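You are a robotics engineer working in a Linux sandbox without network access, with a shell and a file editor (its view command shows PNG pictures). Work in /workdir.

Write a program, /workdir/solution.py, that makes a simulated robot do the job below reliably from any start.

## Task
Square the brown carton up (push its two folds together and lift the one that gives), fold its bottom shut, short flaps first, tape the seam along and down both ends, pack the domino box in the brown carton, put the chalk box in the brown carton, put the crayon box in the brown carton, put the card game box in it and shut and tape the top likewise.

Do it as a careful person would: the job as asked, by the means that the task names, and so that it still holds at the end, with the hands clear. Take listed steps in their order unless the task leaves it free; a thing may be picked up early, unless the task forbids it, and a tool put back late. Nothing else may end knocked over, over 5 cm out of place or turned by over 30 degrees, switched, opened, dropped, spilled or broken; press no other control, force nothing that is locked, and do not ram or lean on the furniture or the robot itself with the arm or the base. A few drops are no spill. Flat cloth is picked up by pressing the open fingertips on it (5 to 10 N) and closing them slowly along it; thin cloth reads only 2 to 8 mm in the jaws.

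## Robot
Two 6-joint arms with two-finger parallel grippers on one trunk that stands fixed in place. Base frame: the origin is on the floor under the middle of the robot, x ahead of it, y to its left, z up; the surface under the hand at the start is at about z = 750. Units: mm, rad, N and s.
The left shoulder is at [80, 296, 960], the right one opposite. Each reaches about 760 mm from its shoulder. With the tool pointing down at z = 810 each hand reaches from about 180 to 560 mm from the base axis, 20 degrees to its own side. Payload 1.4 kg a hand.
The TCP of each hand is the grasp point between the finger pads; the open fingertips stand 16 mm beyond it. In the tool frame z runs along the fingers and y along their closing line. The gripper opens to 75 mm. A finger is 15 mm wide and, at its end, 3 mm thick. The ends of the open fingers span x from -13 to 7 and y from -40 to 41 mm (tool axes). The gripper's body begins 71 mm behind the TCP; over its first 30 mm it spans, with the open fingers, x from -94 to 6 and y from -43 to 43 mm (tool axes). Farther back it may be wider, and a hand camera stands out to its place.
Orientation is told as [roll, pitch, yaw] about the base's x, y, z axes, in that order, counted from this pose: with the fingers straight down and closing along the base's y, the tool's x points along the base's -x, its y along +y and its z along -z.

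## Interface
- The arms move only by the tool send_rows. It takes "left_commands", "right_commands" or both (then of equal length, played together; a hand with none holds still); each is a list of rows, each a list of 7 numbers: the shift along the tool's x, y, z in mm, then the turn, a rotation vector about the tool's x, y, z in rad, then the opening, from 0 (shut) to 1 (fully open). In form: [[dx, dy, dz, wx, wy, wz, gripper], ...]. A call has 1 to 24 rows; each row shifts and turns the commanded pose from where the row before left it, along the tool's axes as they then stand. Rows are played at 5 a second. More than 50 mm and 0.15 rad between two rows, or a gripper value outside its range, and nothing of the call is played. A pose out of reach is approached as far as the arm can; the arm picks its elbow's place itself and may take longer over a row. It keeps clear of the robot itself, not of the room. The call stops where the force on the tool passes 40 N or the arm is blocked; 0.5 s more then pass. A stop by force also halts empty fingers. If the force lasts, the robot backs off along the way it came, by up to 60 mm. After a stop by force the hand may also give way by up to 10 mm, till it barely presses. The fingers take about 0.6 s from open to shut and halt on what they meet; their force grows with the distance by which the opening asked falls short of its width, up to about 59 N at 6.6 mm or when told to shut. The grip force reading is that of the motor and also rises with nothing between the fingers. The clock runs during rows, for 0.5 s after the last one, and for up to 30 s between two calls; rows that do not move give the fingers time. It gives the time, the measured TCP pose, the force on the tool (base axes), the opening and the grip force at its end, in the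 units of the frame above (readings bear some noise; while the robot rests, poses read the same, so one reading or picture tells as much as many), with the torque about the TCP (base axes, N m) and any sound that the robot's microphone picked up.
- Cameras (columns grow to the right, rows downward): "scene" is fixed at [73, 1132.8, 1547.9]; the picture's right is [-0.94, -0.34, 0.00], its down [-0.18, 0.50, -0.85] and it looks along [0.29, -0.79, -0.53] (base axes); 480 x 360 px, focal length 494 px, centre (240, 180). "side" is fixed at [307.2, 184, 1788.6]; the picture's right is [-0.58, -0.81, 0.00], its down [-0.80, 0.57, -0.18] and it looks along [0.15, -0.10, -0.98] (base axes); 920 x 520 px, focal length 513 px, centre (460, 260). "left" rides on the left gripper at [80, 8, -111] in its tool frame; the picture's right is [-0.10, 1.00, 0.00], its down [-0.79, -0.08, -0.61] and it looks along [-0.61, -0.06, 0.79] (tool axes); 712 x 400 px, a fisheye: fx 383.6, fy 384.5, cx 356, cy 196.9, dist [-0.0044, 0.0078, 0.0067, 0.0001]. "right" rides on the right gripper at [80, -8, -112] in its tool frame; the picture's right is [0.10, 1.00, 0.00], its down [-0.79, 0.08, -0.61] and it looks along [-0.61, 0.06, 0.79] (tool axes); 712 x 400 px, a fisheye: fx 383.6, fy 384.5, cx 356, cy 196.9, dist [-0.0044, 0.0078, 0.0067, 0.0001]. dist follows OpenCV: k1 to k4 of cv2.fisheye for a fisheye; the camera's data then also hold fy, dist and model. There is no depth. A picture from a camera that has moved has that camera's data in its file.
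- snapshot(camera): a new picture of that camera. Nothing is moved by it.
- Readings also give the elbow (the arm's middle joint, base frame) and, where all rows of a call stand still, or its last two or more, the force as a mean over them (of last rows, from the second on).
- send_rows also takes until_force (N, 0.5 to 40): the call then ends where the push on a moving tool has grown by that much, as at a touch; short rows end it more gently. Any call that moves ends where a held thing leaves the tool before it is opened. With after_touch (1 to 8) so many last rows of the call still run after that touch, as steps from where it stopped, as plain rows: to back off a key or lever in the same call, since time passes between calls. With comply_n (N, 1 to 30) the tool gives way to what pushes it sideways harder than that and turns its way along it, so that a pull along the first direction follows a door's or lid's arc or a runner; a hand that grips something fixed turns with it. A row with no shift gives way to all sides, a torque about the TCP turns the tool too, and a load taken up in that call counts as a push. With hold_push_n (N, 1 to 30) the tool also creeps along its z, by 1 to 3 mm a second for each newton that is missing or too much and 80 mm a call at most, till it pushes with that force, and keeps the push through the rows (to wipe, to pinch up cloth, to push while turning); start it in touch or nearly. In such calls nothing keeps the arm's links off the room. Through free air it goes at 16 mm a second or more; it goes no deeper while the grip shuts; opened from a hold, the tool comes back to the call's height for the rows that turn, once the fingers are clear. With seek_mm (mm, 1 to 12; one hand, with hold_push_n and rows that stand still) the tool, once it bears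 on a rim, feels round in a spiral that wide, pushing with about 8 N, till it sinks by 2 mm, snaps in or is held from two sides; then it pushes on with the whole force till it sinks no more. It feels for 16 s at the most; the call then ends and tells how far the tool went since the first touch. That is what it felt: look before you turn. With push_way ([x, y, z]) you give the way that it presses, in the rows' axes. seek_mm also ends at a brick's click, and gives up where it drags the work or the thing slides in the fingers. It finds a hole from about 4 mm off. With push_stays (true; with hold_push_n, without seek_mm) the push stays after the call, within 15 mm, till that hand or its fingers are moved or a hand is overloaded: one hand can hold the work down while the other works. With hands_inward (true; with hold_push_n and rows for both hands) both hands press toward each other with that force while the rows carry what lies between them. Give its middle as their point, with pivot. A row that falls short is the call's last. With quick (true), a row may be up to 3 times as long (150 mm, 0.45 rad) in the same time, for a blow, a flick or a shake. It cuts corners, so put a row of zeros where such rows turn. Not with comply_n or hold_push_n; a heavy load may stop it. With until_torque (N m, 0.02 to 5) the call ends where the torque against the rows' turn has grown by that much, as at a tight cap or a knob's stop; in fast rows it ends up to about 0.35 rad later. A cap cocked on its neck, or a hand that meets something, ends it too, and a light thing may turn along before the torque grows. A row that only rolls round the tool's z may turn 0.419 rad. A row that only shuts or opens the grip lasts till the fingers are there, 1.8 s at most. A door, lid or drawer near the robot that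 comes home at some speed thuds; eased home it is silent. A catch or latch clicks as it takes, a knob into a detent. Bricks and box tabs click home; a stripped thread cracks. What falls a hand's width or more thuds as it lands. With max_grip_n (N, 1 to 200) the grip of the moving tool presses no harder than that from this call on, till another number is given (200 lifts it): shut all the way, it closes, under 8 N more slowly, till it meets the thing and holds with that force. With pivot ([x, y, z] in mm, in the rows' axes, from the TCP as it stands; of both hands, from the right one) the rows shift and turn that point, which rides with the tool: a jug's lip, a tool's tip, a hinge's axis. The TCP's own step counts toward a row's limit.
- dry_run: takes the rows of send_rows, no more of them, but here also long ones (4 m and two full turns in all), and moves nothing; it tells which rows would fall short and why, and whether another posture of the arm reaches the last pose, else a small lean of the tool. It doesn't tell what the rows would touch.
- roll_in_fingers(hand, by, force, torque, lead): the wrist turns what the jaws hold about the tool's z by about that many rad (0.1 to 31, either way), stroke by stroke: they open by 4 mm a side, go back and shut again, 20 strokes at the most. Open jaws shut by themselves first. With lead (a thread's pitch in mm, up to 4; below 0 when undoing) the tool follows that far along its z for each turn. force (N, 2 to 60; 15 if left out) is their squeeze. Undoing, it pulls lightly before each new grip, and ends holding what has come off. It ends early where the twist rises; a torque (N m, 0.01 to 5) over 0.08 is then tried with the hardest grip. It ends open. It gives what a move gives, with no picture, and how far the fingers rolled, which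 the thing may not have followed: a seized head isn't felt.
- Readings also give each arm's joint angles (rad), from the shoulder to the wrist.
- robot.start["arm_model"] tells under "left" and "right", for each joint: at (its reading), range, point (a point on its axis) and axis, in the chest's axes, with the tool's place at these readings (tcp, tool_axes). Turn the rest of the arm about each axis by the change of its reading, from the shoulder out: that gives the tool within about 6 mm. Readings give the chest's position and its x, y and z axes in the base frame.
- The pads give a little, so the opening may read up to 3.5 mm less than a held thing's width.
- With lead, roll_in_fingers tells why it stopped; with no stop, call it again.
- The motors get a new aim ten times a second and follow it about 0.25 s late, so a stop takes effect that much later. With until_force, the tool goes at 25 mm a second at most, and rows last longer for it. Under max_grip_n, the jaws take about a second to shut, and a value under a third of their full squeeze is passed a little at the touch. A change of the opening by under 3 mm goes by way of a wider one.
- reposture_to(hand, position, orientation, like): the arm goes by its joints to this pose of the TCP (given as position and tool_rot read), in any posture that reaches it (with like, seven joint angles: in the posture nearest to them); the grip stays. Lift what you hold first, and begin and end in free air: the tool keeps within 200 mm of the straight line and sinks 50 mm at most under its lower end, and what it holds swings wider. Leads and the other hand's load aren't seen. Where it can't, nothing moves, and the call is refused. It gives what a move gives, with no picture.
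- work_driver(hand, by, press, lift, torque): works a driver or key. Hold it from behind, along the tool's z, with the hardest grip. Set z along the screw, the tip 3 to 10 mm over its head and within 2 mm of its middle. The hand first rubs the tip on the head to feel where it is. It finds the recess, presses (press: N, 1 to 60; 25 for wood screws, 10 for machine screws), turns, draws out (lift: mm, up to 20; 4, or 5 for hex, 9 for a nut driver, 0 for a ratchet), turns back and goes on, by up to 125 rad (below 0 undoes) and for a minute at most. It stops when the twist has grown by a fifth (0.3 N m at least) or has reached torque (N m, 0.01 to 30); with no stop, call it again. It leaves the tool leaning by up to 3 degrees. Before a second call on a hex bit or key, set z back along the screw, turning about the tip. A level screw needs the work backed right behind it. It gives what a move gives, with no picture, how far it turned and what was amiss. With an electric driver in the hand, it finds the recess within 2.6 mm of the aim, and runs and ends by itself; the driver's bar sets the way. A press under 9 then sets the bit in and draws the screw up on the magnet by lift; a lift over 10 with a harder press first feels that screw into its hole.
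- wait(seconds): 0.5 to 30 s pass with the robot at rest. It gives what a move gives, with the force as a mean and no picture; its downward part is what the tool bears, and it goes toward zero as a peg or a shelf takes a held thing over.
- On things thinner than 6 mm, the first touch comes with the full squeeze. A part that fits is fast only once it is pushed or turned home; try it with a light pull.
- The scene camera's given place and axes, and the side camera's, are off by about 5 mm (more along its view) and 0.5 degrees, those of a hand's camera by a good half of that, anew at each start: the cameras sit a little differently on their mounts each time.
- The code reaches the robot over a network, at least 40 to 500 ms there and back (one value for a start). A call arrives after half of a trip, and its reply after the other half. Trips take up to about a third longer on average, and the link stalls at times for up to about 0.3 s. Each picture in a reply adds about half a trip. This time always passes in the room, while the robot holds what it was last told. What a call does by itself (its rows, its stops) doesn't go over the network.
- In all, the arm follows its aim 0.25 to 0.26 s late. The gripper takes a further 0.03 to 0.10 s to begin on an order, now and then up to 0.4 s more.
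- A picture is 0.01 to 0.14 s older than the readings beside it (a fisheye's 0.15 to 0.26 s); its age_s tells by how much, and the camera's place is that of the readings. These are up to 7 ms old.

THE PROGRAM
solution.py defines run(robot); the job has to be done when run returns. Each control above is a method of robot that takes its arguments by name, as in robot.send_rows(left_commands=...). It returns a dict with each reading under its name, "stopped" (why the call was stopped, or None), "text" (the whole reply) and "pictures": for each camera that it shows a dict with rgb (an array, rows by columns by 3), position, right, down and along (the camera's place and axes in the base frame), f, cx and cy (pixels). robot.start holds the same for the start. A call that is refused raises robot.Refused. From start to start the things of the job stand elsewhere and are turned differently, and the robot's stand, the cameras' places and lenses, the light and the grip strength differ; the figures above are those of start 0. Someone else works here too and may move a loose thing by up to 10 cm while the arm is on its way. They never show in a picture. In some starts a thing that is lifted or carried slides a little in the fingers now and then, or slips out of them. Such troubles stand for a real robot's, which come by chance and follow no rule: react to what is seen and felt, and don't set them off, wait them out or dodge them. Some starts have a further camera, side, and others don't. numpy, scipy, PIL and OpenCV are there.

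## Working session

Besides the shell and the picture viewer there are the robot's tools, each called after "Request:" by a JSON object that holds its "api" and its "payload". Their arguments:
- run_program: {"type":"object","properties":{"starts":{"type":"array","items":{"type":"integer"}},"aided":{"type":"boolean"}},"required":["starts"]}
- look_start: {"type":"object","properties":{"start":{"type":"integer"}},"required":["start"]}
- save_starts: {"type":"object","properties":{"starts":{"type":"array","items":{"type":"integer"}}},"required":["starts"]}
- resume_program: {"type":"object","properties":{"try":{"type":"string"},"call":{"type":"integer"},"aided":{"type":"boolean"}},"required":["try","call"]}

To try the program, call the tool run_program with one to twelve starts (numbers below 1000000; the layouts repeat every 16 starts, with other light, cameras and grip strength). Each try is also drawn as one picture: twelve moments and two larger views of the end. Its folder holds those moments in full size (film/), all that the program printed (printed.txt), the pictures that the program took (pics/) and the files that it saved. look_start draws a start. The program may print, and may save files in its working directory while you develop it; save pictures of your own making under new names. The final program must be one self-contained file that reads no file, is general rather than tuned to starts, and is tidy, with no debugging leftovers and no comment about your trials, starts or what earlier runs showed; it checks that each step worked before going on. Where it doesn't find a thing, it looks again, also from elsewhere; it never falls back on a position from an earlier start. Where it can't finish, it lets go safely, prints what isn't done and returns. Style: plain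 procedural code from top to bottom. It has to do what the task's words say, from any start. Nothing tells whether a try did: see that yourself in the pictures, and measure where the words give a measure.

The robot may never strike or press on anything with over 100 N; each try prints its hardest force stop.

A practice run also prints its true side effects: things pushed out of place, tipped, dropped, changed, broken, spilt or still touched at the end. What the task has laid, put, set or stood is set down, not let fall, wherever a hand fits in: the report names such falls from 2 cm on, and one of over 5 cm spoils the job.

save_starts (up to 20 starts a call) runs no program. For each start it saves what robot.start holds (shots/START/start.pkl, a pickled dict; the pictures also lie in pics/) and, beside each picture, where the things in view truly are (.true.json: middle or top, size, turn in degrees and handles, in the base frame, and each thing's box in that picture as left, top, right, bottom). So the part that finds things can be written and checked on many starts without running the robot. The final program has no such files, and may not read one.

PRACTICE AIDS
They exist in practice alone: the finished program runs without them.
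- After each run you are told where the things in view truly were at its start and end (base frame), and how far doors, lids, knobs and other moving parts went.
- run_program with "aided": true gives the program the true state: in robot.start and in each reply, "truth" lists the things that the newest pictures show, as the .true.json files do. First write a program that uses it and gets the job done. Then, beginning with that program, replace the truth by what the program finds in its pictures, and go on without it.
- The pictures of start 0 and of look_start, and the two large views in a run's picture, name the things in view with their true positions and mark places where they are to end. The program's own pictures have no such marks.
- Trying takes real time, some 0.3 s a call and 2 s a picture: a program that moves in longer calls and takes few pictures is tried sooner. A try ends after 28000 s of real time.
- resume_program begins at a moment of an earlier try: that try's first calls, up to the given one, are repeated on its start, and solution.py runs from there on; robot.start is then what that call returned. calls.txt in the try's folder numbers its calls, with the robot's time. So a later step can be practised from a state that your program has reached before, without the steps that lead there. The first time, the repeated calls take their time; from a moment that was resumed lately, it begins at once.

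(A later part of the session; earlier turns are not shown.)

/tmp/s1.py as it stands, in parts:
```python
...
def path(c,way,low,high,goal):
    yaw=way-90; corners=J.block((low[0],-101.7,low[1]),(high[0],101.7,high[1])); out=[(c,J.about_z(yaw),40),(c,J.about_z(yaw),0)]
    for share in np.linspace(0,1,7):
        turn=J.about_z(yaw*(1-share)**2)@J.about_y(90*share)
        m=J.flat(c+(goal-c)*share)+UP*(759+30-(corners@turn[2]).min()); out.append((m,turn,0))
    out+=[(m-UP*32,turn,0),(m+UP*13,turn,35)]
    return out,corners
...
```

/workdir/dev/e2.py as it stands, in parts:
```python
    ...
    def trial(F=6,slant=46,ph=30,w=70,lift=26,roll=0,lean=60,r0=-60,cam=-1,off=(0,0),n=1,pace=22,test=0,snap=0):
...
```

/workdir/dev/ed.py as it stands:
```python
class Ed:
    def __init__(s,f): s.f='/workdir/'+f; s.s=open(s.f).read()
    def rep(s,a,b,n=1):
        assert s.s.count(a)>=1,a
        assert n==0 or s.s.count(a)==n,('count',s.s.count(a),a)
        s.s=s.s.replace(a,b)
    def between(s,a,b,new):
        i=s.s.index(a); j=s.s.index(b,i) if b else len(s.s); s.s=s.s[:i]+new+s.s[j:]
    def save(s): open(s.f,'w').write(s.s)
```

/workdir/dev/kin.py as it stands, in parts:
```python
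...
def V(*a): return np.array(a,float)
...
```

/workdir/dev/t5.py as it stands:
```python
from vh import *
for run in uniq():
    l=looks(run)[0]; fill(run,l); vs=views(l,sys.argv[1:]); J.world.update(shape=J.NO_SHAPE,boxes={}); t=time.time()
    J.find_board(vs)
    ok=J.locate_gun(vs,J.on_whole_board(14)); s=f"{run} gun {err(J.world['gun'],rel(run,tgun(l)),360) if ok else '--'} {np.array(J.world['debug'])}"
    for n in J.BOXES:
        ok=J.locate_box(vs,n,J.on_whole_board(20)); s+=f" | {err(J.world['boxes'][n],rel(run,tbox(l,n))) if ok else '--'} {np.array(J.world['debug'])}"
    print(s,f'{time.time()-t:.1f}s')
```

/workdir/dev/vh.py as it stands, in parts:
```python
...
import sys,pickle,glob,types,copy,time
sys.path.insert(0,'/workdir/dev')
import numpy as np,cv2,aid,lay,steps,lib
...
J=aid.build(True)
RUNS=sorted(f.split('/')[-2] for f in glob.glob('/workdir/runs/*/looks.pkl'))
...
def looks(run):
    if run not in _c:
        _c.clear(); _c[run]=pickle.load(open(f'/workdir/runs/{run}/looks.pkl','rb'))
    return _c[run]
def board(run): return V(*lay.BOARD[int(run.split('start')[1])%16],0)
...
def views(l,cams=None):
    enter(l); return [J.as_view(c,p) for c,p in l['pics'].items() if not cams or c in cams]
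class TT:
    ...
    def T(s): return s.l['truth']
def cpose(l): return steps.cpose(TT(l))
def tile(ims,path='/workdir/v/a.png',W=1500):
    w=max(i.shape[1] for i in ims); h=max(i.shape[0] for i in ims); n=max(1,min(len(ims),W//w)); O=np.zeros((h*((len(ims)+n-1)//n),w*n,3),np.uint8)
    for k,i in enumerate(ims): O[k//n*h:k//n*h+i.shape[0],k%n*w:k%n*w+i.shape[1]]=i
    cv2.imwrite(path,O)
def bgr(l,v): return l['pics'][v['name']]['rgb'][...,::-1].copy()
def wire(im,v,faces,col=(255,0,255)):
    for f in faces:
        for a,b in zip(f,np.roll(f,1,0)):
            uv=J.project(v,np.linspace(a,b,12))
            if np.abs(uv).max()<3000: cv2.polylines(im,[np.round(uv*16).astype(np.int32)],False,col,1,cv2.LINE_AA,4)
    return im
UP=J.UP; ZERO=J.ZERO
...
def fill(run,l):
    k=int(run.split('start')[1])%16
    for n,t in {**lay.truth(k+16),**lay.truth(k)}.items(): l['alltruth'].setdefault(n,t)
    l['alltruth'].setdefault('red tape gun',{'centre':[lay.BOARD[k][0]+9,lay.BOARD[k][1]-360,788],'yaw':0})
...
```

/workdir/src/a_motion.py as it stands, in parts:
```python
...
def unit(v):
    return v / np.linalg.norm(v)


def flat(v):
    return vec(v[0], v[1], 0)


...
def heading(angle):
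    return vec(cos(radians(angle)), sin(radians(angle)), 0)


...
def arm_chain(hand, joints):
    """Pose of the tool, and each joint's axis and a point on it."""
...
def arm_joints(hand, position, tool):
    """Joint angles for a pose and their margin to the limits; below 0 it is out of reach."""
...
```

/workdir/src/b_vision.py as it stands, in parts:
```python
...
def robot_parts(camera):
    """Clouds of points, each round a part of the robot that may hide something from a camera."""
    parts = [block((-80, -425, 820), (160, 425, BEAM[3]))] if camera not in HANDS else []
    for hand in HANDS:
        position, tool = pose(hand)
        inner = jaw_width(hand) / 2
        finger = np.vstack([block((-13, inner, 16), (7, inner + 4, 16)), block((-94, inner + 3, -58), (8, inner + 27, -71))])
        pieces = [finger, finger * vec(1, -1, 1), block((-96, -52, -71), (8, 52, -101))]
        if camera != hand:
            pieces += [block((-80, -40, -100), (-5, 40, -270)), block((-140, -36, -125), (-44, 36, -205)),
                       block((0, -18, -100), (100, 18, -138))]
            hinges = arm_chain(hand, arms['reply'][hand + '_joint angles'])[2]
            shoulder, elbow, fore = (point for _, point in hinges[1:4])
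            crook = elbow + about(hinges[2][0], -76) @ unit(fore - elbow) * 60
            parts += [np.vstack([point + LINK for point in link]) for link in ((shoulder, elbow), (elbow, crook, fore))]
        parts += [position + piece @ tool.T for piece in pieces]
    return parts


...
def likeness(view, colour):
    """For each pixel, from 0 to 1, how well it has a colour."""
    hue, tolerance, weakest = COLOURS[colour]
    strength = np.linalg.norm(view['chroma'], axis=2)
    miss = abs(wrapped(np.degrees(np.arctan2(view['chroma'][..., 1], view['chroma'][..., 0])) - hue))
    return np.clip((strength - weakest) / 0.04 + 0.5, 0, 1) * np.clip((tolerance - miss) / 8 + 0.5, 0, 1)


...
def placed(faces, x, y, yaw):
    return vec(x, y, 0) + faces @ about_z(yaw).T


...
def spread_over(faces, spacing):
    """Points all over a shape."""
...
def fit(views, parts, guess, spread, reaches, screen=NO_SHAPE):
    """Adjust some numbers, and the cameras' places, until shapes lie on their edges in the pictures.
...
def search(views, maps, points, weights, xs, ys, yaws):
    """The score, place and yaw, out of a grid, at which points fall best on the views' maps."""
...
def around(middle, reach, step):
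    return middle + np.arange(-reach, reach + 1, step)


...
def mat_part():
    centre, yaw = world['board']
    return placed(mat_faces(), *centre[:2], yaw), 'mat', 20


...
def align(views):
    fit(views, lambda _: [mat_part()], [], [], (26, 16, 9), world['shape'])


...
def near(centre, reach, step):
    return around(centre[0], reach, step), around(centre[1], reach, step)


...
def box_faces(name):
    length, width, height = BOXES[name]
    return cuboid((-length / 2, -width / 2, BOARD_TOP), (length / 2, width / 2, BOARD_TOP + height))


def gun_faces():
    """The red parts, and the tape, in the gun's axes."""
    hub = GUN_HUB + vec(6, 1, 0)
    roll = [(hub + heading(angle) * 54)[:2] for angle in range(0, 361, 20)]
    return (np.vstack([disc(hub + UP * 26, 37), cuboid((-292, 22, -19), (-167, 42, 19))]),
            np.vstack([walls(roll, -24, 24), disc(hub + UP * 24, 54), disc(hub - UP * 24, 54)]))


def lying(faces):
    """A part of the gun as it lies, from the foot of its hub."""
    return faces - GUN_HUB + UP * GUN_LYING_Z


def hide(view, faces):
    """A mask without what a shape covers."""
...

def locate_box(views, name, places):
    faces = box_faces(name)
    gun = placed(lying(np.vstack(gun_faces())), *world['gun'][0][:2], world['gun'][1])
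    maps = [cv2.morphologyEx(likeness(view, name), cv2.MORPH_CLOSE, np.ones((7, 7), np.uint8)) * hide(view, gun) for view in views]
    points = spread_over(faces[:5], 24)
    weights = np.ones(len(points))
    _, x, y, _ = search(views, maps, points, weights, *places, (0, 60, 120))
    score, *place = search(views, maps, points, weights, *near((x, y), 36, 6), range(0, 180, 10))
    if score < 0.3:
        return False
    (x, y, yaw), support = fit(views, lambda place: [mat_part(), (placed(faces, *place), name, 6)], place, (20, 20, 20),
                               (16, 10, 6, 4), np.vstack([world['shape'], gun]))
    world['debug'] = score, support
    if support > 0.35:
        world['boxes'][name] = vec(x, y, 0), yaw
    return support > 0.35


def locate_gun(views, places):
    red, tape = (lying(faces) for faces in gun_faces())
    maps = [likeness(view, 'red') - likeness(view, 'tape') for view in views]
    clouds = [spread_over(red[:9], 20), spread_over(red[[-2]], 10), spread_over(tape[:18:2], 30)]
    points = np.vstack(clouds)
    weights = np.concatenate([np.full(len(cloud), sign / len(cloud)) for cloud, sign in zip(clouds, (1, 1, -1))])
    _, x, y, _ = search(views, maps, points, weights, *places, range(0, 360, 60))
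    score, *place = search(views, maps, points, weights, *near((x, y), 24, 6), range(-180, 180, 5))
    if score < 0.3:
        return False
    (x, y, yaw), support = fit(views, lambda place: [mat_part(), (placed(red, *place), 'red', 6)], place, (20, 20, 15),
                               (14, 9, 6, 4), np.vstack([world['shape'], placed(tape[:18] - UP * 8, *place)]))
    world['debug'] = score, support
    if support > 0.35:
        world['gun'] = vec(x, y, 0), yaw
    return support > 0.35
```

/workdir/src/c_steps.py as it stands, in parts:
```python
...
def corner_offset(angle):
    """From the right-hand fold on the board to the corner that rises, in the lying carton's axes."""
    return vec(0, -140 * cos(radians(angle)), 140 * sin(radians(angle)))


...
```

View /workdir/v/a.png

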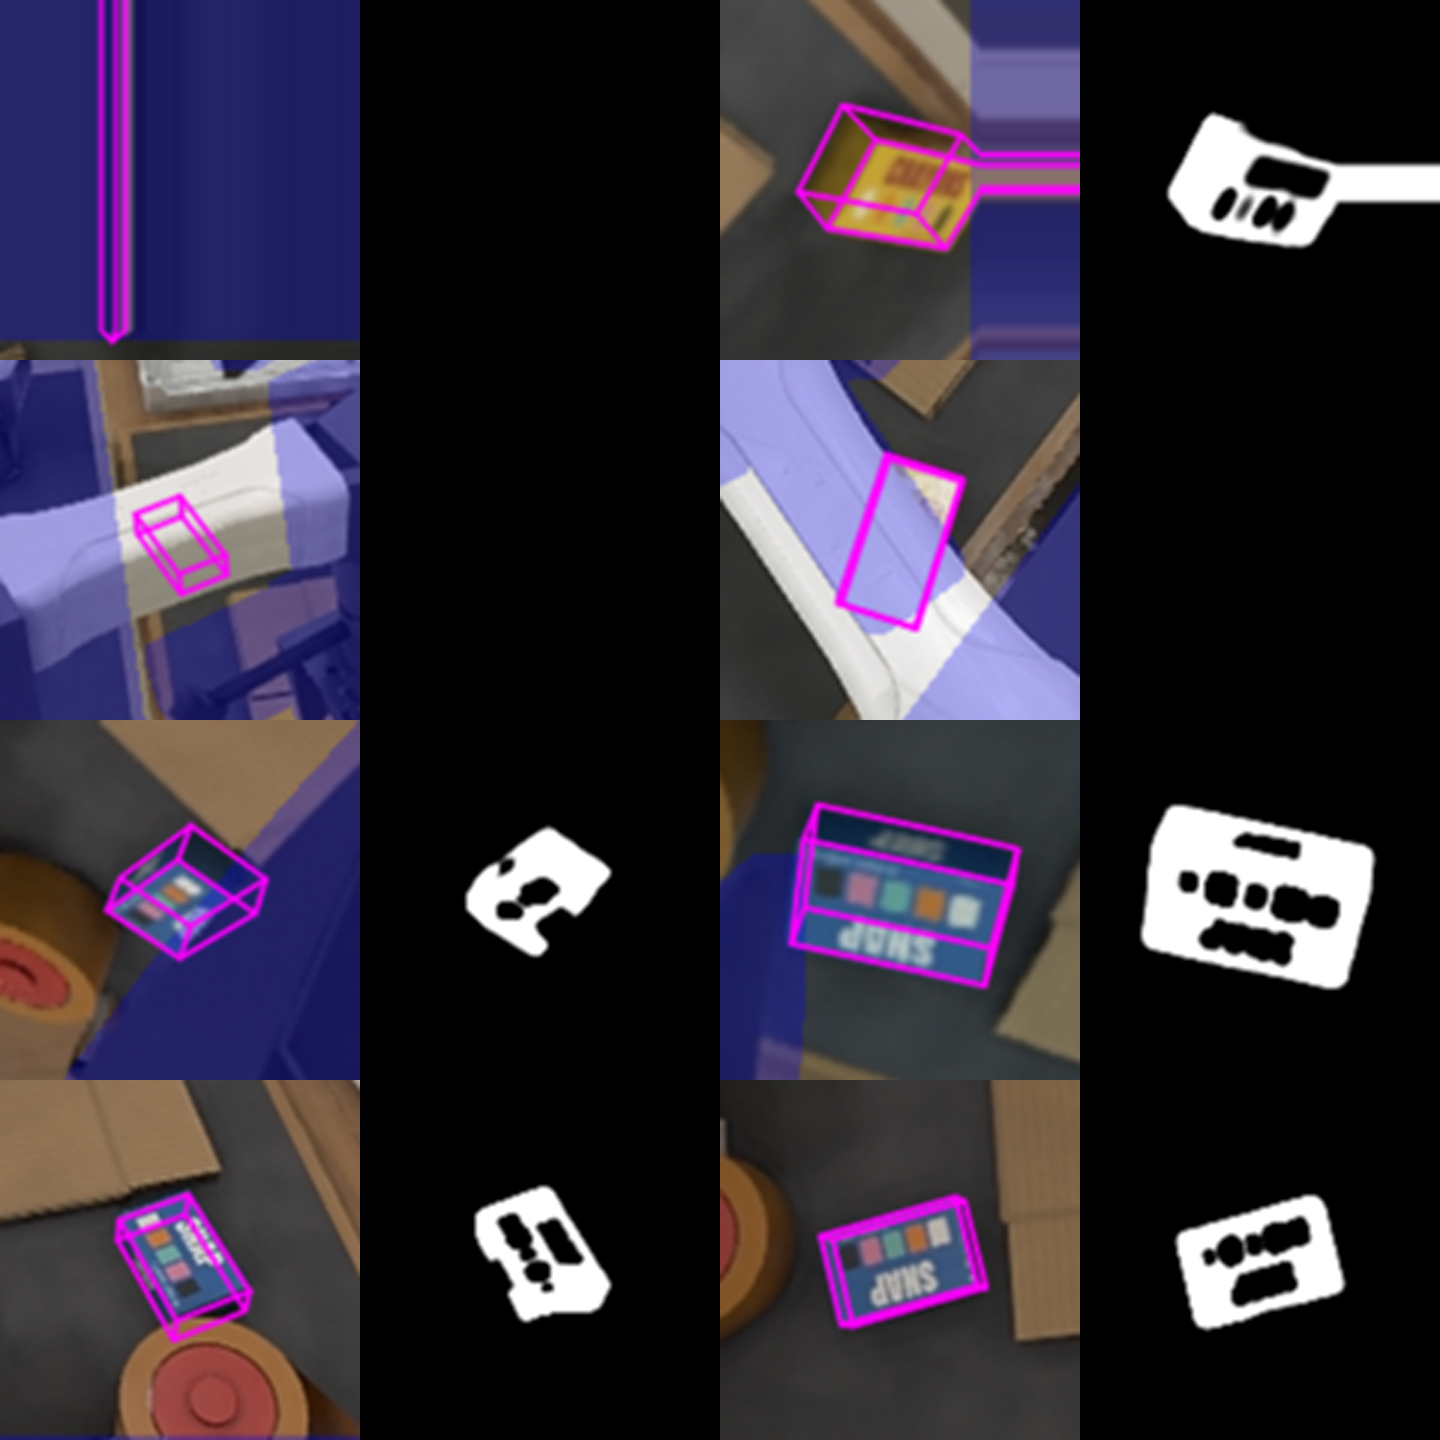

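```bash
cd /workdir; python - <<'E'
import sys; sys.path.insert(0,'/workdir/dev')
from ed import Ed
e=Ed('src/b_vision.py')
e.rep("hinges = arm_chain(hand, arms['reply'][hand + '_joint angles'])[2]","hinges = arm_chain(hand, arm_joints(hand, position, tool)[0])[2]")
e.between("def locate_box","def locate_gun",'''def filled(mask):
    """Each patch of a mask filled out to its convex outline, as a box is without its print."""
    patches = np.zeros_like(mask)
    for contour in cv2.findContours((mask > 0.5).astype(np.uint8), cv2.RETR_EXTERNAL, cv2.CHAIN_APPROX_SIMPLE)[0]:
        if cv2.contourArea(contour) > 12:
            cv2.fillConvexPoly(patches, cv2.convexHull(contour), 1)
    return patches


def locate_box(views, name, places):
    faces = box_faces(name)
    gun = placed(lying(np.vstack(gun_faces())), *world['gun'][0][:2], world['gun'][1])
    maps = [filled(likeness(view, name) * (hide(view, gun) if name == 'domino box' else 1)) for view in views]
    points = spread_over(faces[:5], 24)
    weights = np.ones(len(points))
    _, x, y, _ = search(views, maps, points, weights, *places, (0, 60, 120))
    score, *place = search(views, maps, points, weights, *near((x, y), 36, 6), range(0, 180, 10))
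    if score < 0.3:
        return False
    plain = [{**view, 'slopes': [slope * (1 - cv2.erode(patch, np.ones((9, 9), np.uint8)))[..., None] for slope in view['slopes']]}
             for view, patch in zip(views, maps)]
    (x, y, yaw), support = fit(plain, lambda place: [mat_part(), (placed(faces, *place), name, 6)], place, (20, 20, 20),
                               (16, 10, 6, 4), np.vstack([world['shape'], gun]))
    world['debug'] = score, support
    if support > 0.45:
        world['boxes'][name] = vec(x, y, 0), yaw
    return support > 0.45


''')
e.s+='''

# ---------------------------------------------------------------- carton

def carton_faces(corner=90., upper=(0, 0, 0, 0), lower=(0, 0, 0, 0)):
    """Walls, upper flaps and lower flaps about the carton's middle: its long walls run along x, and it is open along z.

    Each four come in the order long, short, long, short.
    """
    ring = [vec(a * LENGTH / 2, 0, 0) + heading(corner) * b * WIDTH / 2 for a, b in ((1, 1), (-1, 1), (-1, -1), (1, -1), (1, 1))]
    sides, ups, downs = [], [], []
    for k, (a, b) in enumerate(zip(ring, ring[1:])):
        hinge, inward = UP * (HEIGHT / 2 + 3.5 * (1 - k % 2)), np.cross(UP, unit(b - a))
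        sides.append([a - hinge, b - hinge, b + hinge, a + hinge])
        for flaps, sign, angle in ((ups, 1, upper[k]), (downs, -1, lower[k])):
            reach = (UP * sign * cos(radians(angle)) + inward * sin(radians(angle))) * (FLAP + 0.5)
            flaps.append([a + hinge * sign, b + hinge * sign, b + hinge * sign + reach, a + hinge * sign + reach])
    return np.array(sides + ups + downs)


def tube_faces(x, y, yaw, angle):
    """The carton lying open-ended on a long wall, its short walls risen by an angle."""
    faces = carton_faces(180 - angle)[..., [2, 0, 1]]
    return placed(faces + UP * (BOARD_TOP + 3) + corner_offset(angle) / 2, x, y, yaw)


def side_faces(x, y, way):
    """The carton lying on a long wall with its shut bottom ahead."""
    return placed(carton_faces(upper=(90, 90, 90, 90))[..., [2, 0, 1]] + UP * (BOARD_TOP + WIDTH / 2), x, y, way - 90)


def standing_faces(level, x, y, way, corner, *flaps):
    faces = carton_faces(corner, flaps) if level == BOTTOM_UP_Z else carton_faces(corner, flaps)[:8]
    return placed(faces + UP * level, x, y, way)


def best_place(views, faces, places, yaws):
    """Where a shape of the carton covers the most cardboard and the least of anything else."""
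    maps = [cv2.blur(likeness(view, 'cardboard') * 2 - 1, (5, 5)) for view in views]
    points = spread_over(faces, 48)
    return search(views, maps, points, np.ones(len(points)), *places, yaws)


def fit_carton(views, shape, guess, spread, reaches):
    return fit(views, lambda numbers: [mat_part(), (shape(*numbers), 'cardboard', 12)], guess, spread, reaches)


def locate_tube(views, places, yaws, angles):
    trials = []
    for angle in angles:
        _, *place = best_place(views, tube_faces(0, 0, 0, angle), places, yaws)
        cameras = list(views)
        trials.append((*fit_carton(cameras, tube_faces, [*place, angle], (20, 20, 6, 8), (20, 12, 7, 4)), cameras))
    numbers, support, views[:] = max(trials, key=lambda trial: trial[1])
    world['debug'] = [(angle, round(trial[1], 2)) for angle, trial in zip(angles, trials)]
    return numbers, support
'''
e.save()
E
python dev/t5.py 2>&1 | head -5
cat >> dev/vh.py <<'E'
def ttube(l):
    c,R,th=cpose(l); return J.flat(c-R@V(0,-70*cos(radians(th)),70*sin(radians(th)))),degrees(atan2(R[1,1],R[0,1]))-90,th
def each(tag,runs=None):
    seen=set()
    for run in runs or RUNS[::-1]:
        if run<'040': continue
        for i,l in enumerate(looks(run)):
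            if l['tag'].startswith(tag):
                k=(run.split('start')[1],tuple(np.round(np.r_[l['reply']['left_position'],l['reply']['right_position']]/3)),l['tag'],tuple(np.round(cpose(l)[0]/3)) if cpose(l) else 0)
                if k in seen: continue
                seen.add(k); fill(run,l); yield run,i,l
def setup(run,l,cams=None):
    vs=views(l,cams); J.world.update(shape=J.NO_SHAPE,board=(board(run),0.)); return vs
E
cat > dev/t7.py <<'E'
from vh import *
for run,i,l in each('tube'):
    vs=setup(run,l); t=time.time(); J.align(vs); T=ttube(l); ex=J.world['tube']
    n,s=J.locate_tube(vs,J.near(ex[0],60,12),J.around(ex[1],12,6),(2,25,45,65,85,100))
    print(run,i,f'exp {ex[2]:.0f} true {T[2]:.0f} err',n-V(*T[0][:2],T[1],T[2]),J.world['debug'],f'{time.time()-t:.1f}s')
E
python dev/t7.py | sed 's/np.float64//g'
```

```text
049_start14 gun [ 1.1  2.2 -0.1] [2.1 0.7] | [0.3 0.4 0.3] [3.1 1. ] | [-0.5 -1.5  1.1] [2.8 0.9] | [-0.4  0.7 -0.1] [2.4 0.9] | [-0.8 -0.9 -0.6] [2.6 0.9] 1.7s
041_start9 gun [-1.7  2.5  0.2] [2.1 0.7] | [ 0.6  1.6 -1. ] [2.1 0.9] | [-0.4  1.6  0.3] [3.4 0.9] | [ 0.4  5.6 -0.4] [0.9 0.8] | [ 0.6 -0.4  0. ] [3.6 0.9] 1.7s
041_start0 gun [ 0.2 -1.7 -0.4] [1.7 0.7] | [-0.1  1.3  0.5] [3.6 0.9] | [-0.3 -0.7  0.1] [3.7 0.9] | [ 0.   1.2 -0. ] [3.2 1. ] | [ 0.5 -1.2  0.8] [3.  0.9] 1.7s
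040_start3 gun [ 1.1 -1.1  0.2] [2.7 0.8] | [1.7 1.  0.2] [1.9 0.9] | [ 0.4 -1.9 -0. ] [3.3 0.9] | [ 0.9  0.6 -0.3] [2.8 0.9] | [ 0.4 -2.3 -0.2] [3.4 0.9] 1.6s
040_start5 gun [ 1.   0.3 -6.3] [1.5 0.6] | [ 0.2 -0.5 -0.9] [1.6 0.9] | [-0.6 -1.3 -0.4] [3.  0.9] | [ 0.1 -0.6 -0.3] [2.1 0.9] | [ 0.  -1.4 -0.3] [2.4 0.9] 1.6s
049_start25 3 exp 0 true 2 err [ 4.8 -1.9 -0.  -0.1] [(2, (0.49)), (25, (0.25)), (45, (0.23)), (65, (0.28)), (85, (0.4)), (100, (0.25))] 0.8s
049_start25 4 exp 45 true 44 err [26.4 -5.8 -3.8  2.3] [(2, (0.14)), (25, (0.25)), (45, (0.41)), (65, (0.16)), (85, (0.2)), (100, (0.21))] 0.8s
049_start25 5 exp 85 true 91 err [ 0.8 -3.4 -0.2  0.4] [(2, (0.14)), (25, (0.18)), (45, (0.14)), (65, (0.21)), (85, (0.7)), (100, (0.69))] 0.8s
049_start23 3 exp 0 true 2 err [ 7.  -0.2  0.4  0.9] [(2, (0.49)), (25, (0.11)), (45, (0.19)), (65, (0.21)), (85, (0.17)), (100, (0.22))] 0.8s
049_start23 4 exp 0 true 2 err [ 4.4 -0.9 -0.2  1.4] [(2, (0.63)), (25, (0.18)), (45, (0.19)), (65, (0.23)), (85, (0.19)), (100, (0.17))] 0.8s
049_start23 5 exp 2 true 2 err [5.9 1.7 0.9 0.9] [(2, (0.52)), (25, (0.28)), (45, (0.3)), (65, (0.21)), (85, (0.24)), (100, (0.3))] 0.8s
049_start23 6 exp 45 true 46 err [ 54.9 -28.5   4.4  11. ] [(2, (0.19)), (25, (0.25)), (45, (0.25)), (65, (0.35)), (85, (0.27)), (100, (0.21))] 0.8s
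049_start23 7 exp 85 true 91 err [3.4 1.  1.3 0.2] [(2, (0.16)), (25, (0.14)), (45, (0.13)), (65, (0.24)), (85, (0.28)), (100, (0.72))] 0.8s
049_start16 4 exp 0 true 2 err [3.2 0.8 0.2 0.4] [(2, (0.53)), (25, (0.35)), (45, (0.44)), (65, (0.38)), (85, (0.43)), (100, (0.38))] 0.8s
049_start16 5 exp 0 true 2 err [ 1.7  0.7  0.3 -0.1] [(2, (0.51)), (25, (0.32)), (45, (0.21)), (65, (0.26)), (85, (0.21)), (100, (0.2))] 0.9s
049_start16 6 exp 2 true 2 err [2.4 0.6 0.3 0.4] [(2, (0.54)), (25, (0.37)), (45, (0.35)), (65, (0.42)), (85, (0.42)), (100, (0.27))] 0.8s
049_start16 7 exp 45 true 46 err [ 0.4 -5.3 -0.5  2.3] [(2, (0.24)), (25, (0.42)), (45, (0.65)), (65, (0.45)), (85, (0.37)), (100, (0.27))] 0.9s
049_start16 8 exp 85 true 92 err [ 0.4 -0.2 -0.4  0.6] [(2, (0.25)), (25, (0.22)), (45, (0.28)), (65, (0.64)), (85, (0.7)), (100, (0.6))] 0.9s
049_start14 2 exp 0 true 2 err [2.1 1.8 0.1 1.2] [(2, (0.55)), (25, (0.32)), (45, (0.28)), (65, (0.24)), (85, (0.26)), (100, (0.25))] 0.8s
049_start14 3 exp 45 true 43 err [ 0.9  0.3 -0.1  1.7] [(2, (0.21)), (25, (0.59)), (45, (0.54)), (65, (0.36)), (85, (0.17)), (100, (0.13))] 0.9s
049_start14 4 exp 85 true 91 err [-0.9 -0.9  0.1  1.4] [(2, (0.12)), (25, (0.19)), (45, (0.11)), (65, (0.32)), (85, (0.51)), (100, (0.65))] 0.9s
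049_start11 2 exp 0 true 2 err [ 1.4 -0.8 -0.3  1. ] [(2, (0.52)), (25, (0.25)), (45, (0.25)), (65, (0.27)), (85, (0.23)), (100, (0.24))] 0.8s
049_start11 3 exp 0 true 2 err [1.3 2.9 0.2 1.6] [(2, (0.44)), (25, (0.34)), (45, (0.2)), (65, (0.28)), (85, (0.27)), (100, (0.22))] 0.8s
049_start11 4 exp 2 true 2 err [-0.1 -2.1 -0.3  0.9] [(2, (0.62)), (25, (0.41)), (45, (0.24)), (65, (0.36)), (85, (0.4)), (100, (0.38))] 0.8s
049_start11 5 exp 45 true 43 err [-0.9 -3.  -0.2  3. ] [(2, (0.18)), (25, (0.34)), (45, (0.57)), (65, (0.42)), (85, (0.27)), (100, (0.19))] 0.9s
049_start11 6 exp 85 true 92 err [-1.1 -3.4 -0.   0.6] [(2, (0.17)), (25, (0.25)), (45, (0.23)), (65, (0.29)), (85, (0.75)), (100, (0.54))] 0.9s
048_start25 4 exp 0 true 2 err [ 4.8 -1.3 -0.  -0. ] [(2, (0.47)), (25, (0.35)), (45, (0.23)), (65, (0.29)), (85, (0.32)), (100, (0.29))] 0.8s
048_start25 5 exp 45 true 44 err [  4.4 -10.7  -0.6   1.6] [(2, (0.17)), (25, (0.25)), (45, (0.57)), (65, (0.17)), (85, (0.23)), (100, (0.19))] 0.8s
048_start25 6 exp 85 true 91 err [ 1.5 -1.7 -1.1 -0.5] [(2, (0.14)), (25, (0.16)), (45, (0.14)), (65, (0.3)), (85, (0.71)), (100, (0.6))] 0.8s
048_start23 3 exp 0 true 2 err [ 5.6 -0.9  0.2  1.8] [(2, (0.56)), (25, (0.12)), (45, (0.14)), (65, (0.21)), (85, (0.17)), (100, (0.22))] 0.8s
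048_start23 4 exp 0 true 2 err [ 4.5 -1.  -0.2  1.4] [(2, (0.64)), (25, (0.51)), (45, (0.18)), (65, (0.23)), (85, (0.19)), (100, (0.23))] 0.8s
048_start23 5 exp 2 true 2 err [6.1 1.5 0.7 0.9] [(2, (0.52)), (25, (0.31)), (45, (0.28)), (65, (0.33)), (85, (0.22)), (100, (0.36))] 0.8s
048_start23 6 exp 2 true 2 err [ 1.1  2.  -0.6  3.4] [(2, (0.66)), (25, (0.26)), (45, (0.25)), (65, (0.17)), (85, (0.16)), (100, (0.2))] 0.8s
048_start23 7 exp 2 true 2 err [ 4.8  0.6 -0.   1.5] [(2, (0.55)), (25, (0.46)), (45, (0.29)), (65, (0.21)), (85, (0.2)), (100, (0.31))] 0.8s
048_start23 8 exp 2 true 2 err [ 2.5 -0.3 -1.3  2.4] [(2, (0.52)), (25, (0.31)), (45, (0.19)), (65, (0.2)), (85, (0.18)), (100, (0.2))] 0.8s
048_start23 9 exp 2 true 2 err [ 5.9 -0.  -0.3  1.5] [(2, (0.56)), (25, (0.32)), (45, (0.23)), (65, (0.32)), (85, (0.24)), (100, (0.27))] 0.8s
048_start23 10 exp 45 true 2 err [ 2.9 -0.9 -1.1  2.3] [(2, (0.53)), (25, (0.24)), (45, (0.16)), (65, (0.21)), (85, (0.17)), (100, (0.21))] 0.8s
048_start23 11 exp 2 true 2 err [ 4.8  0.1 -0.1  1.5] [(2, (0.57)), (25, (0.35)), (45, (0.27)), (65, (0.33)), (85, (0.2)), (100, (0.19))] 0.8s
048_start23 12 exp 45 true 2 err [  30.4 -121.    -3.1  100. ] [(2, (0.19)), (25, (0.17)), (45, (0.27)), (65, (0.2)), (85, (0.25)), (100, (0.28))] 0.8s
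048_start16 5 exp 0 true 2 err [2.4 1.6 0.3 0.7] [(2, (0.57)), (25, (0.43)), (45, (0.43)), (65, (0.4)), (85, (0.44)), (100, (0.31))] 0.8s
048_start16 6 exp 0 true 2 err [ 1.7 -1.3 -0.1  1.8] [(2, (0.58)), (25, (0.34)), (45, (0.26)), (65, (0.24)), (85, (0.23)), (100, (0.26))] 1.0s
048_start16 8 exp 2 true 2 err [ 2.8  1.  -0.1  0.6] [(2, (0.53)), (25, (0.38)), (45, (0.31)), (65, (0.32)), (85, (0.42)), (100, (0.27))] 0.8s
048_start16 9 exp 45 true 46 err [-0.2 -6.4 -0.7  2.6] [(2, (0.3)), (25, (0.64)), (45, (0.68)), (65, (0.5)), (85, (0.33)), (100, (0.29))] 0.9s
048_start16 10 exp 85 true 92 err [ 1.2  7.4  0.1 -2.6] [(2, (0.18)), (25, (0.2)), (45, (0.25)), (65, (0.41)), (85, (0.68)), (100, (0.6))] 0.9s
048_start15 3 exp 0 true 2 err [ 1.9 -2.4  0.1  1.9] [(2, (0.6)), (25, (0.33)), (45, (0.3)), (65, (0.17)), (85, (0.27)), (100, (0.25))] 0.8s
048_start15 4 exp 45 true 44 err [-0.7  2.9  0.   0.7] [(2, (0.24)), (25, (0.7)), (45, (0.68)), (65, (0.31)), (85, (0.24)), (100, (0.17))] 0.9s
048_start15 5 exp 85 true 91 err [-0.8  0.1 -0.   0.2] [(2, (0.11)), (25, (0.1)), (45, (0.14)), (65, (0.36)), (85, (0.75)), (100, (0.6))] 0.9s
048_start14 2 exp 0 true 2 err [1.8 2.  0.1 1.9] [(2, (0.55)), (25, (0.33)), (45, (0.27)), (65, (0.27)), (85, (0.25)), (100, (0.25))] 0.8s
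048_start14 3 exp 45 true 43 err [ 0.9 -1.2  0.2  3. ] [(2, (0.21)), (25, (0.59)), (45, (0.59)), (65, (0.34)), (85, (0.2)), (100, (0.18))] 0.8s
048_start14 4 exp 85 true 91 err [ 0.3  5.7  0.1 -1.1] [(2, (0.16)), (25, (0.17)), (45, (0.14)), (65, (0.3)), (85, (0.49)), (100, (0.46))] 0.8s
048_start11 2 exp 0 true 2 err [ 1.2 -1.1 -0.4  1.1] [(2, (0.52)), (25, (0.18)), (45, (0.26)), (65, (0.28)), (85, (0.15)), (100, (0.28))] 0.8s
048_start11 4 exp 2 true 2 err [-11.5  -3.1  -0.1   1.1] [(2, (0.55)), (25, (0.38)), (45, (0.38)), (65, (0.31)), (85, (0.37)), (100, (0.45))] 0.8s
048_start11 5 exp 2 true 2 err [  4.5 -12.8   0.2   0.2] [(2, (0.37)), (25, (0.35)), (45, (0.23)), (65, (0.24)), (85, (0.29)), (100, (0.25))] 0.9s
048_start11 6 exp 2 true 2 err [ 0.  -1.5 -0.4  0.8] [(2, (0.65)), (25, (0.33)), (45, (0.35)), (65, (0.39)), (85, (0.37)), (100, (0.46))] 0.8s
048_start11 7 exp 2 true 2 err [ 2.4 -6.7 -1.5  1.4] [(2, (0.41)), (25, (0.3)), (45, (0.2)), (65, (0.31)), (85, (0.24)), (100, (0.25))] 0.8s
048_start11 8 exp 2 true 2 err [ 0.  -1.6 -0.   0.7] [(2, (0.62)), (25, (0.35)), (45, (0.27)), (65, (0.32)), (85, (0.38)), (100, (0.38))] 0.8s
048_start11 9 exp 2 true 2 err [1.3 2.5 0.4 1.4] [(2, (0.44)), (25, (0.37)), (45, (0.28)), (65, (0.26)), (85, (0.17)), (100, (0.23))] 0.9s
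048_start11 10 exp 2 true 2 err [ 0.4 -1.3 -0.1  0.6] [(2, (0.64)), (25, (0.38)), (45, (0.21)), (65, (0.35)), (85, (0.38)), (100, (0.44))] 0.8s
048_start11 11 exp 2 true 2 err [ 3.9 -0.2 -0.1  0.9] [(2, (0.51)), (25, (0.31)), (45, (0.19)), (65, (0.3)), (85, (0.22)), (100, (0.16))] 0.8s
048_start11 12 exp 2 true 2 err [ 0.6 -1.4 -0.4  0.8] [(2, (0.63)), (25, (0.32)), (45, (0.32)), (65, (0.29)), (85, (0.35)), (100, (0.33))] 0.8s
048_start11 13 exp 2 true 2 err [ 3.3  1.8 -0.3  1.2] [(2, (0.51)), (25, (0.25)), (45, (0.23)), (65, (0.26)), (85, (0.2)), (100, (0.21))] 0.9s
048_start11 14 exp 2 true 2 err [ 1.1 -1.2  0.1  0.6] [(2, (0.59)), (25, (0.29)), (45, (0.25)), (65, (0.3)), (85, (0.36)), (100, (0.34))] 0.8s
048_start11 15 exp 45 true 2 err [ 1.9 -9.2 -0.4  1.9] [(2, (0.38)), (25, (0.24)), (45, (0.15)), (65, (0.24)), (85, (0.19)), (100, (0.22))] 0.9s
044_start25 3 exp 0 true 2 err [ 4.4 -1.4  0.  -0.1] [(2, (0.49)), (25, (0.19)), (45, (0.24)), (65, (0.27)), (85, (0.3)), (100, (0.35))] 0.8s
044_start25 4 exp 45 true 45 err [ 0.6 -8.5 -0.2  1.4] [(2, (0.15)), (25, (0.24)), (45, (0.61)), (65, (0.29)), (85, (0.23)), (100, (0.19))] 0.9s
044_start25 5 exp 85 true 92 err [ 1.5 -2.1 -1.  -0.5] [(2, (0.28)), (25, (0.15)), (45, (0.13)), (65, (0.19)), (85, (0.72)), (100, (0.63))] 0.9s
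044_start23 4 exp 0 true 2 err [1.9 2.2 0.3 2.4] [(2, (0.72)), (25, (0.25)), (45, (0.3)), (65, (0.2)), (85, (0.3)), (100, (0.26))] 0.8s
044_start23 5 exp 0 true 2 err [2.4 2.  0.3 2.4] [(2, (0.68)), (25, (0.24)), (45, (0.33)), (65, (0.22)), (85, (0.18)), (100, (0.27))] 0.8s
044_start23 6 exp 0 true 2 err [2.1 2.2 0.4 2.4] [(2, (0.69)), (25, (0.31)), (45, (0.25)), (65, (0.16)), (85, (0.22)), (100, (0.27))] 0.8s
044_start23 7 exp 2 true 2 err [ 7.  -0.8  1.1  0.6] [(2, (0.56)), (25, (0.22)), (45, (0.29)), (65, (0.22)), (85, (0.32)), (100, (0.32))] 0.8s
044_start23 8 exp 45 true 46 err [ 37.6 -16.1  10.7   2. ] [(2, (0.24)), (25, (0.25)), (45, (0.32)), (65, (0.23)), (85, (0.25)), (100, (0.22))] 0.8s
044_start23 9 exp 85 true 91 err [ 5.1  6.1 -0.3 -1.4] [(2, (0.12)), (25, (0.12)), (45, (0.14)), (65, (0.31)), (85, (0.6)), (100, (0.37))] 0.8s
044_start15 3 exp 0 true 2 err [ 1.7 -2.4  0.2  1.8] [(2, (0.61)), (25, (0.36)), (45, (0.25)), (65, (0.21)), (85, (0.27)), (100, (0.23))] 0.8s
044_start15 4 exp 45 true 43 err [-0.8  2.8  0.1  0.8] [(2, (0.25)), (25, (0.71)), (45, (0.68)), (65, (0.33)), (85, (0.26)), (100, (0.16))] 0.9s
044_start15 5 exp 85 true 91 err [-0.5 -0.8 -0.2  0.6] [(2, (0.11)), (25, (0.1)), (45, (0.14)), (65, (0.48)), (85, (0.74)), (100, (0.76))] 0.9s
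044_start14 2 exp 0 true 2 err [2.1 1.5 0.1 1.2] [(2, (0.55)), (25, (0.32)), (45, (0.27)), (65, (0.28)), (85, (0.28)), (100, (0.22))] 0.8s
044_start14 3 exp 45 true 44 err [ 1.2 -0.9 -0.   3.1] [(2, (0.23)), (25, (0.59)), (45, (0.64)), (65, (0.35)), (85, (0.21)), (100, (0.14))] 0.8s
044_start14 4 exp 85 true 91 err [ 0.7  5.8  0.  -1.1] [(2, (0.16)), (25, (0.19)), (45, (0.14)), (65, (0.41)), (85, (0.48)), (100, (0.47))] 0.9s
044_start11 2 exp 0 true 2 err [-0.1  2.2 -0.6  2.1] [(2, (0.6)), (25, (0.51)), (45, (0.25)), (65, (0.33)), (85, (0.28)), (100, (0.18))] 0.9s
044_start11 3 exp 0 true 2 err [-0.1  1.9 -0.8  2. ] [(2, (0.59)), (25, (0.29)), (45, (0.2)), (65, (0.24)), (85, (0.34)), (100, (0.29))] 0.9s
044_start11 4 exp 2 true 2 err [-0.2 -1.1 -0.3  0.9] [(2, (0.62)), (25, (0.27)), (45, (0.25)), (65, (0.37)), (85, (0.37)), (100, (0.43))] 0.8s
041_start9 3 exp 0 true 2 err [ 5.   0.9 -0.4  0.4] [(2, (0.51)), (25, (0.4)), (45, (0.36)), (65, (0.2)), (85, (0.28)), (100, (0.24))] 0.8s
041_start9 4 exp 45 true 46 err [ 0.7 -0.2 -0.1  1. ] [(2, (0.13)), (25, (0.22)), (45, (0.62)), (65, (0.55)), (85, (0.24)), (100, (0.12))] 0.8s
041_start9 5 exp 85 true 92 err [ 1.3  1.5 -0.6 -1.2] [(2, (0.14)), (25, (0.08)), (45, (0.16)), (65, (0.28)), (85, (0.7)), (100, (0.56))] 0.8s
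041_start7 3 exp 0 true 2 err [ 1.1 -3.3  0.3  2.4] [(2, (0.6)), (25, (0.28)), (45, (0.27)), (65, (0.18)), (85, (0.26)), (100, (0.24))] 0.8s
041_start7 4 exp 0 true 2 err [0.1 0.2 1.1 1.7] [(2, (0.59)), (25, (0.27)), (45, (0.27)), (65, (0.22)), (85, (0.25)), (100, (0.21))] 0.8s
041_start7 5 exp 0 true 2 err [0.1 1.2 1.1 1.8] [(2, (0.58)), (25, (0.17)), (45, (0.23)), (65, (0.19)), (85, (0.24)), (100, (0.23))] 0.8s
041_start7 6 exp 2 true 2 err [ 2.7 -6.4  0.3  1.7] [(2, (0.61)), (25, (0.31)), (45, (0.27)), (65, (0.17)), (85, (0.23)), (100, (0.18))] 0.8s
041_start7 7 exp 45 true 47 err [ 1.1 -0.2  0.6  0.5] [(2, (0.25)), (25, (0.35)), (45, (0.73)), (65, (0.33)), (85, (0.33)), (100, (0.32))] 0.8s
041_start7 8 exp 85 true 91 err [ 0.8 -1.  -0.6  0.4] [(2, (0.12)), (25, (0.13)), (45, (0.15)), (65, (0.41)), (85, (0.58)), (100, (0.63))] 0.8s
041_start14 3 exp 0 true 2 err [1.9 1.  0.2 1.3] [(2, (0.55)), (25, (0.34)), (45, (0.31)), (65, (0.19)), (85, (0.26)), (100, (0.2))] 0.8s
041_start14 4 exp 45 true 44 err [ 0.9 -1.9 -0.   3.2] [(2, (0.23)), (25, (0.6)), (45, (0.63)), (65, (0.33)), (85, (0.21)), (100, (0.18))] 0.8s
041_start14 5 exp 85 true 91 err [-0.6  4.8  0.1 -0.8] [(2, (0.11)), (25, (0.16)), (45, (0.1)), (65, (0.46)), (85, (0.67)), (100, (0.66))] 0.8s
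041_start0 4 exp 0 true 2 err [ 4.   0.8 -0.   0.9] [(2, (0.59)), (25, (0.58)), (45, (0.28)), (65, (0.26)), (85, (0.2)), (100, (0.21))] 0.9s
041_start0 6 exp 0 true 2 err [2.4 1.1 0.  1.2] [(2, (0.61)), (25, (0.52)), (45, (0.29)), (65, (0.22)), (85, (0.25)), (100, (0.19))] 0.9s
041_start0 7 exp 0 true 2 err [2.5 0.9 0.1 1.2] [(2, (0.62)), (25, (0.58)), (45, (0.3)), (65, (0.23)), (85, (0.25)), (100, (0.22))] 0.9s
041_start0 8 exp 2 true 2 err [ 0.8  0.4 -0.2  0.8] [(2, (0.58)), (25, (0.33)), (45, (0.29)), (65, (0.37)), (85, (0.38)), (100, (0.34))] 0.8s
041_start0 9 exp 45 true 45 err [-0.7 -3.2 -0.5  3. ] [(2, (0.14)), (25, (0.66)), (45, (0.7)), (65, (0.65)), (85, (0.29)), (100, (0.22))] 0.9s
041_start0 10 exp 85 true 91 err [-0.7  0.5 -0.2  0.1] [(2, (0.14)), (25, (0.17)), (45, (0.26)), (65, (0.32)), (85, (0.66)), (100, (0.63))] 0.9s
040_start9 2 exp 0 true 2 err [ 4.8  1.7 -0.4  0.5] [(2, (0.5)), (25, (0.3)), (45, (0.33)), (65, (0.21)), (85, (0.22)), (100, (0.23))] 0.8s
040_start7 2 exp 0 true 2 err [ 0.8 -1.4  1.7  2.7] [(2, (0.57)), (25, (0.29)), (45, (0.24)), (65, (0.37)), (85, (0.23)), (100, (0.24))] 0.8s
040_start5 3 exp 0 true 2 err [ 4.5 -1.7 -1.   0.9] [(2, (0.57)), (25, (0.22)), (45, (0.34)), (65, (0.3)), (85, (0.26)), (100, (0.33))] 0.8s
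040_start5 4 exp 45 true 44 err [ -2.4 -14.1  -0.4   4.5] [(2, (0.17)), (25, (0.24)), (45, (0.66)), (65, (0.5)), (85, (0.28)), (100, (0.18))] 0.8s
040_start5 5 exp 85 true 90 err [-2.1  1.  -0.6 -0.8] [(2, (0.1)), (25, (0.11)), (45, (0.12)), (65, (0.26)), (85, (0.74)), (100, (0.57))] 0.8s
040_start3 3 exp 0 true 2 err [ 2.6 -6.4 -0.3  2.1] [(2, (0.59)), (25, (0.36)), (45, (0.32)), (65, (0.32)), (85, (0.26)), (100, (0.25))] 0.8s
040_start14 2 exp 0 true 2 err [2.  1.7 0.2 1.2] [(2, (0.54)), (25, (0.34)), (45, (0.31)), (65, (0.2)), (85, (0.24)), (100, (0.21))] 0.8s
040_start0 5 exp 0 true 2 err [ 1.   0.4 -0.2  0.8] [(2, (0.58)), (25, (0.32)), (45, (0.21)), (65, (0.33)), (85, (0.31)), (100, (0.34))] 0.8s
```

```bash
cd /workdir; cat > dev/t8.py <<'E'
from vh import *
ims=[]
for a in sys.argv[1:]:
    run,i=a.split(':'); l=looks(run)[int(i)]; vs=setup(run,l); J.align(vs); T=ttube(l)
    for v in vs:
        im=bgr(l,v); im[v['clear']<.5]=im[v['clear']<.5]*0.7+V(70,0,0)
        wire(im,v,J.tube_faces(*T[0][:2],T[1],T[2])[4:]); wire(im,v,J.mat_part()[0],(0,255,0)); ims.append(cv2.resize(im,None,fx=.7,fy=.7,interpolation=cv2.INTER_AREA) if v['name']!='scene' else im[40:320])
        print(v['error'],end='')
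    print()
tile(ims)
E
python dev/t8.py 049_start23:6 049_start25:4 048_start23:12 048_start11:5 049_start23:3
```

```text
[ 0.1  0.1  1.7 -0.  -2.  -0.9][-0.3  0.9  0.8  2.6  0.2 -0.1][ 0.5  0.1  0.4 -0.  -0.2 -0. ]
[-0.8  0.1 -0.3  0.5  1.2  0. ][-0.5 -0.3  0.5 -0.3 -0.9  0.3][ 0.6  1.3  0.2 -0.  -0.2  0.5]
[ 0.3  0.2  1.9  0.4 -2.4 -1.1][-0.7  0.5  0.1  2.7  0.1 -0.3][ 0.5 -0.   0.5 -0.  -0.2  0. ]
[ 0.1 -0.1  0.1 -0.5  0.1  0.3][-1.   0.   0.1 -0.4  0.7  1.3][-4.1  3.3  2.1 -0.  -0.  -0.3]
[ 1.4 -1.8  0.8 -1.3 -2.  -0.2][ 0.7  0.1  0.4  2.2 -0.8 -1.4][ 0.5  0.1  0.4 -0.1 -0.2  0. ]
```

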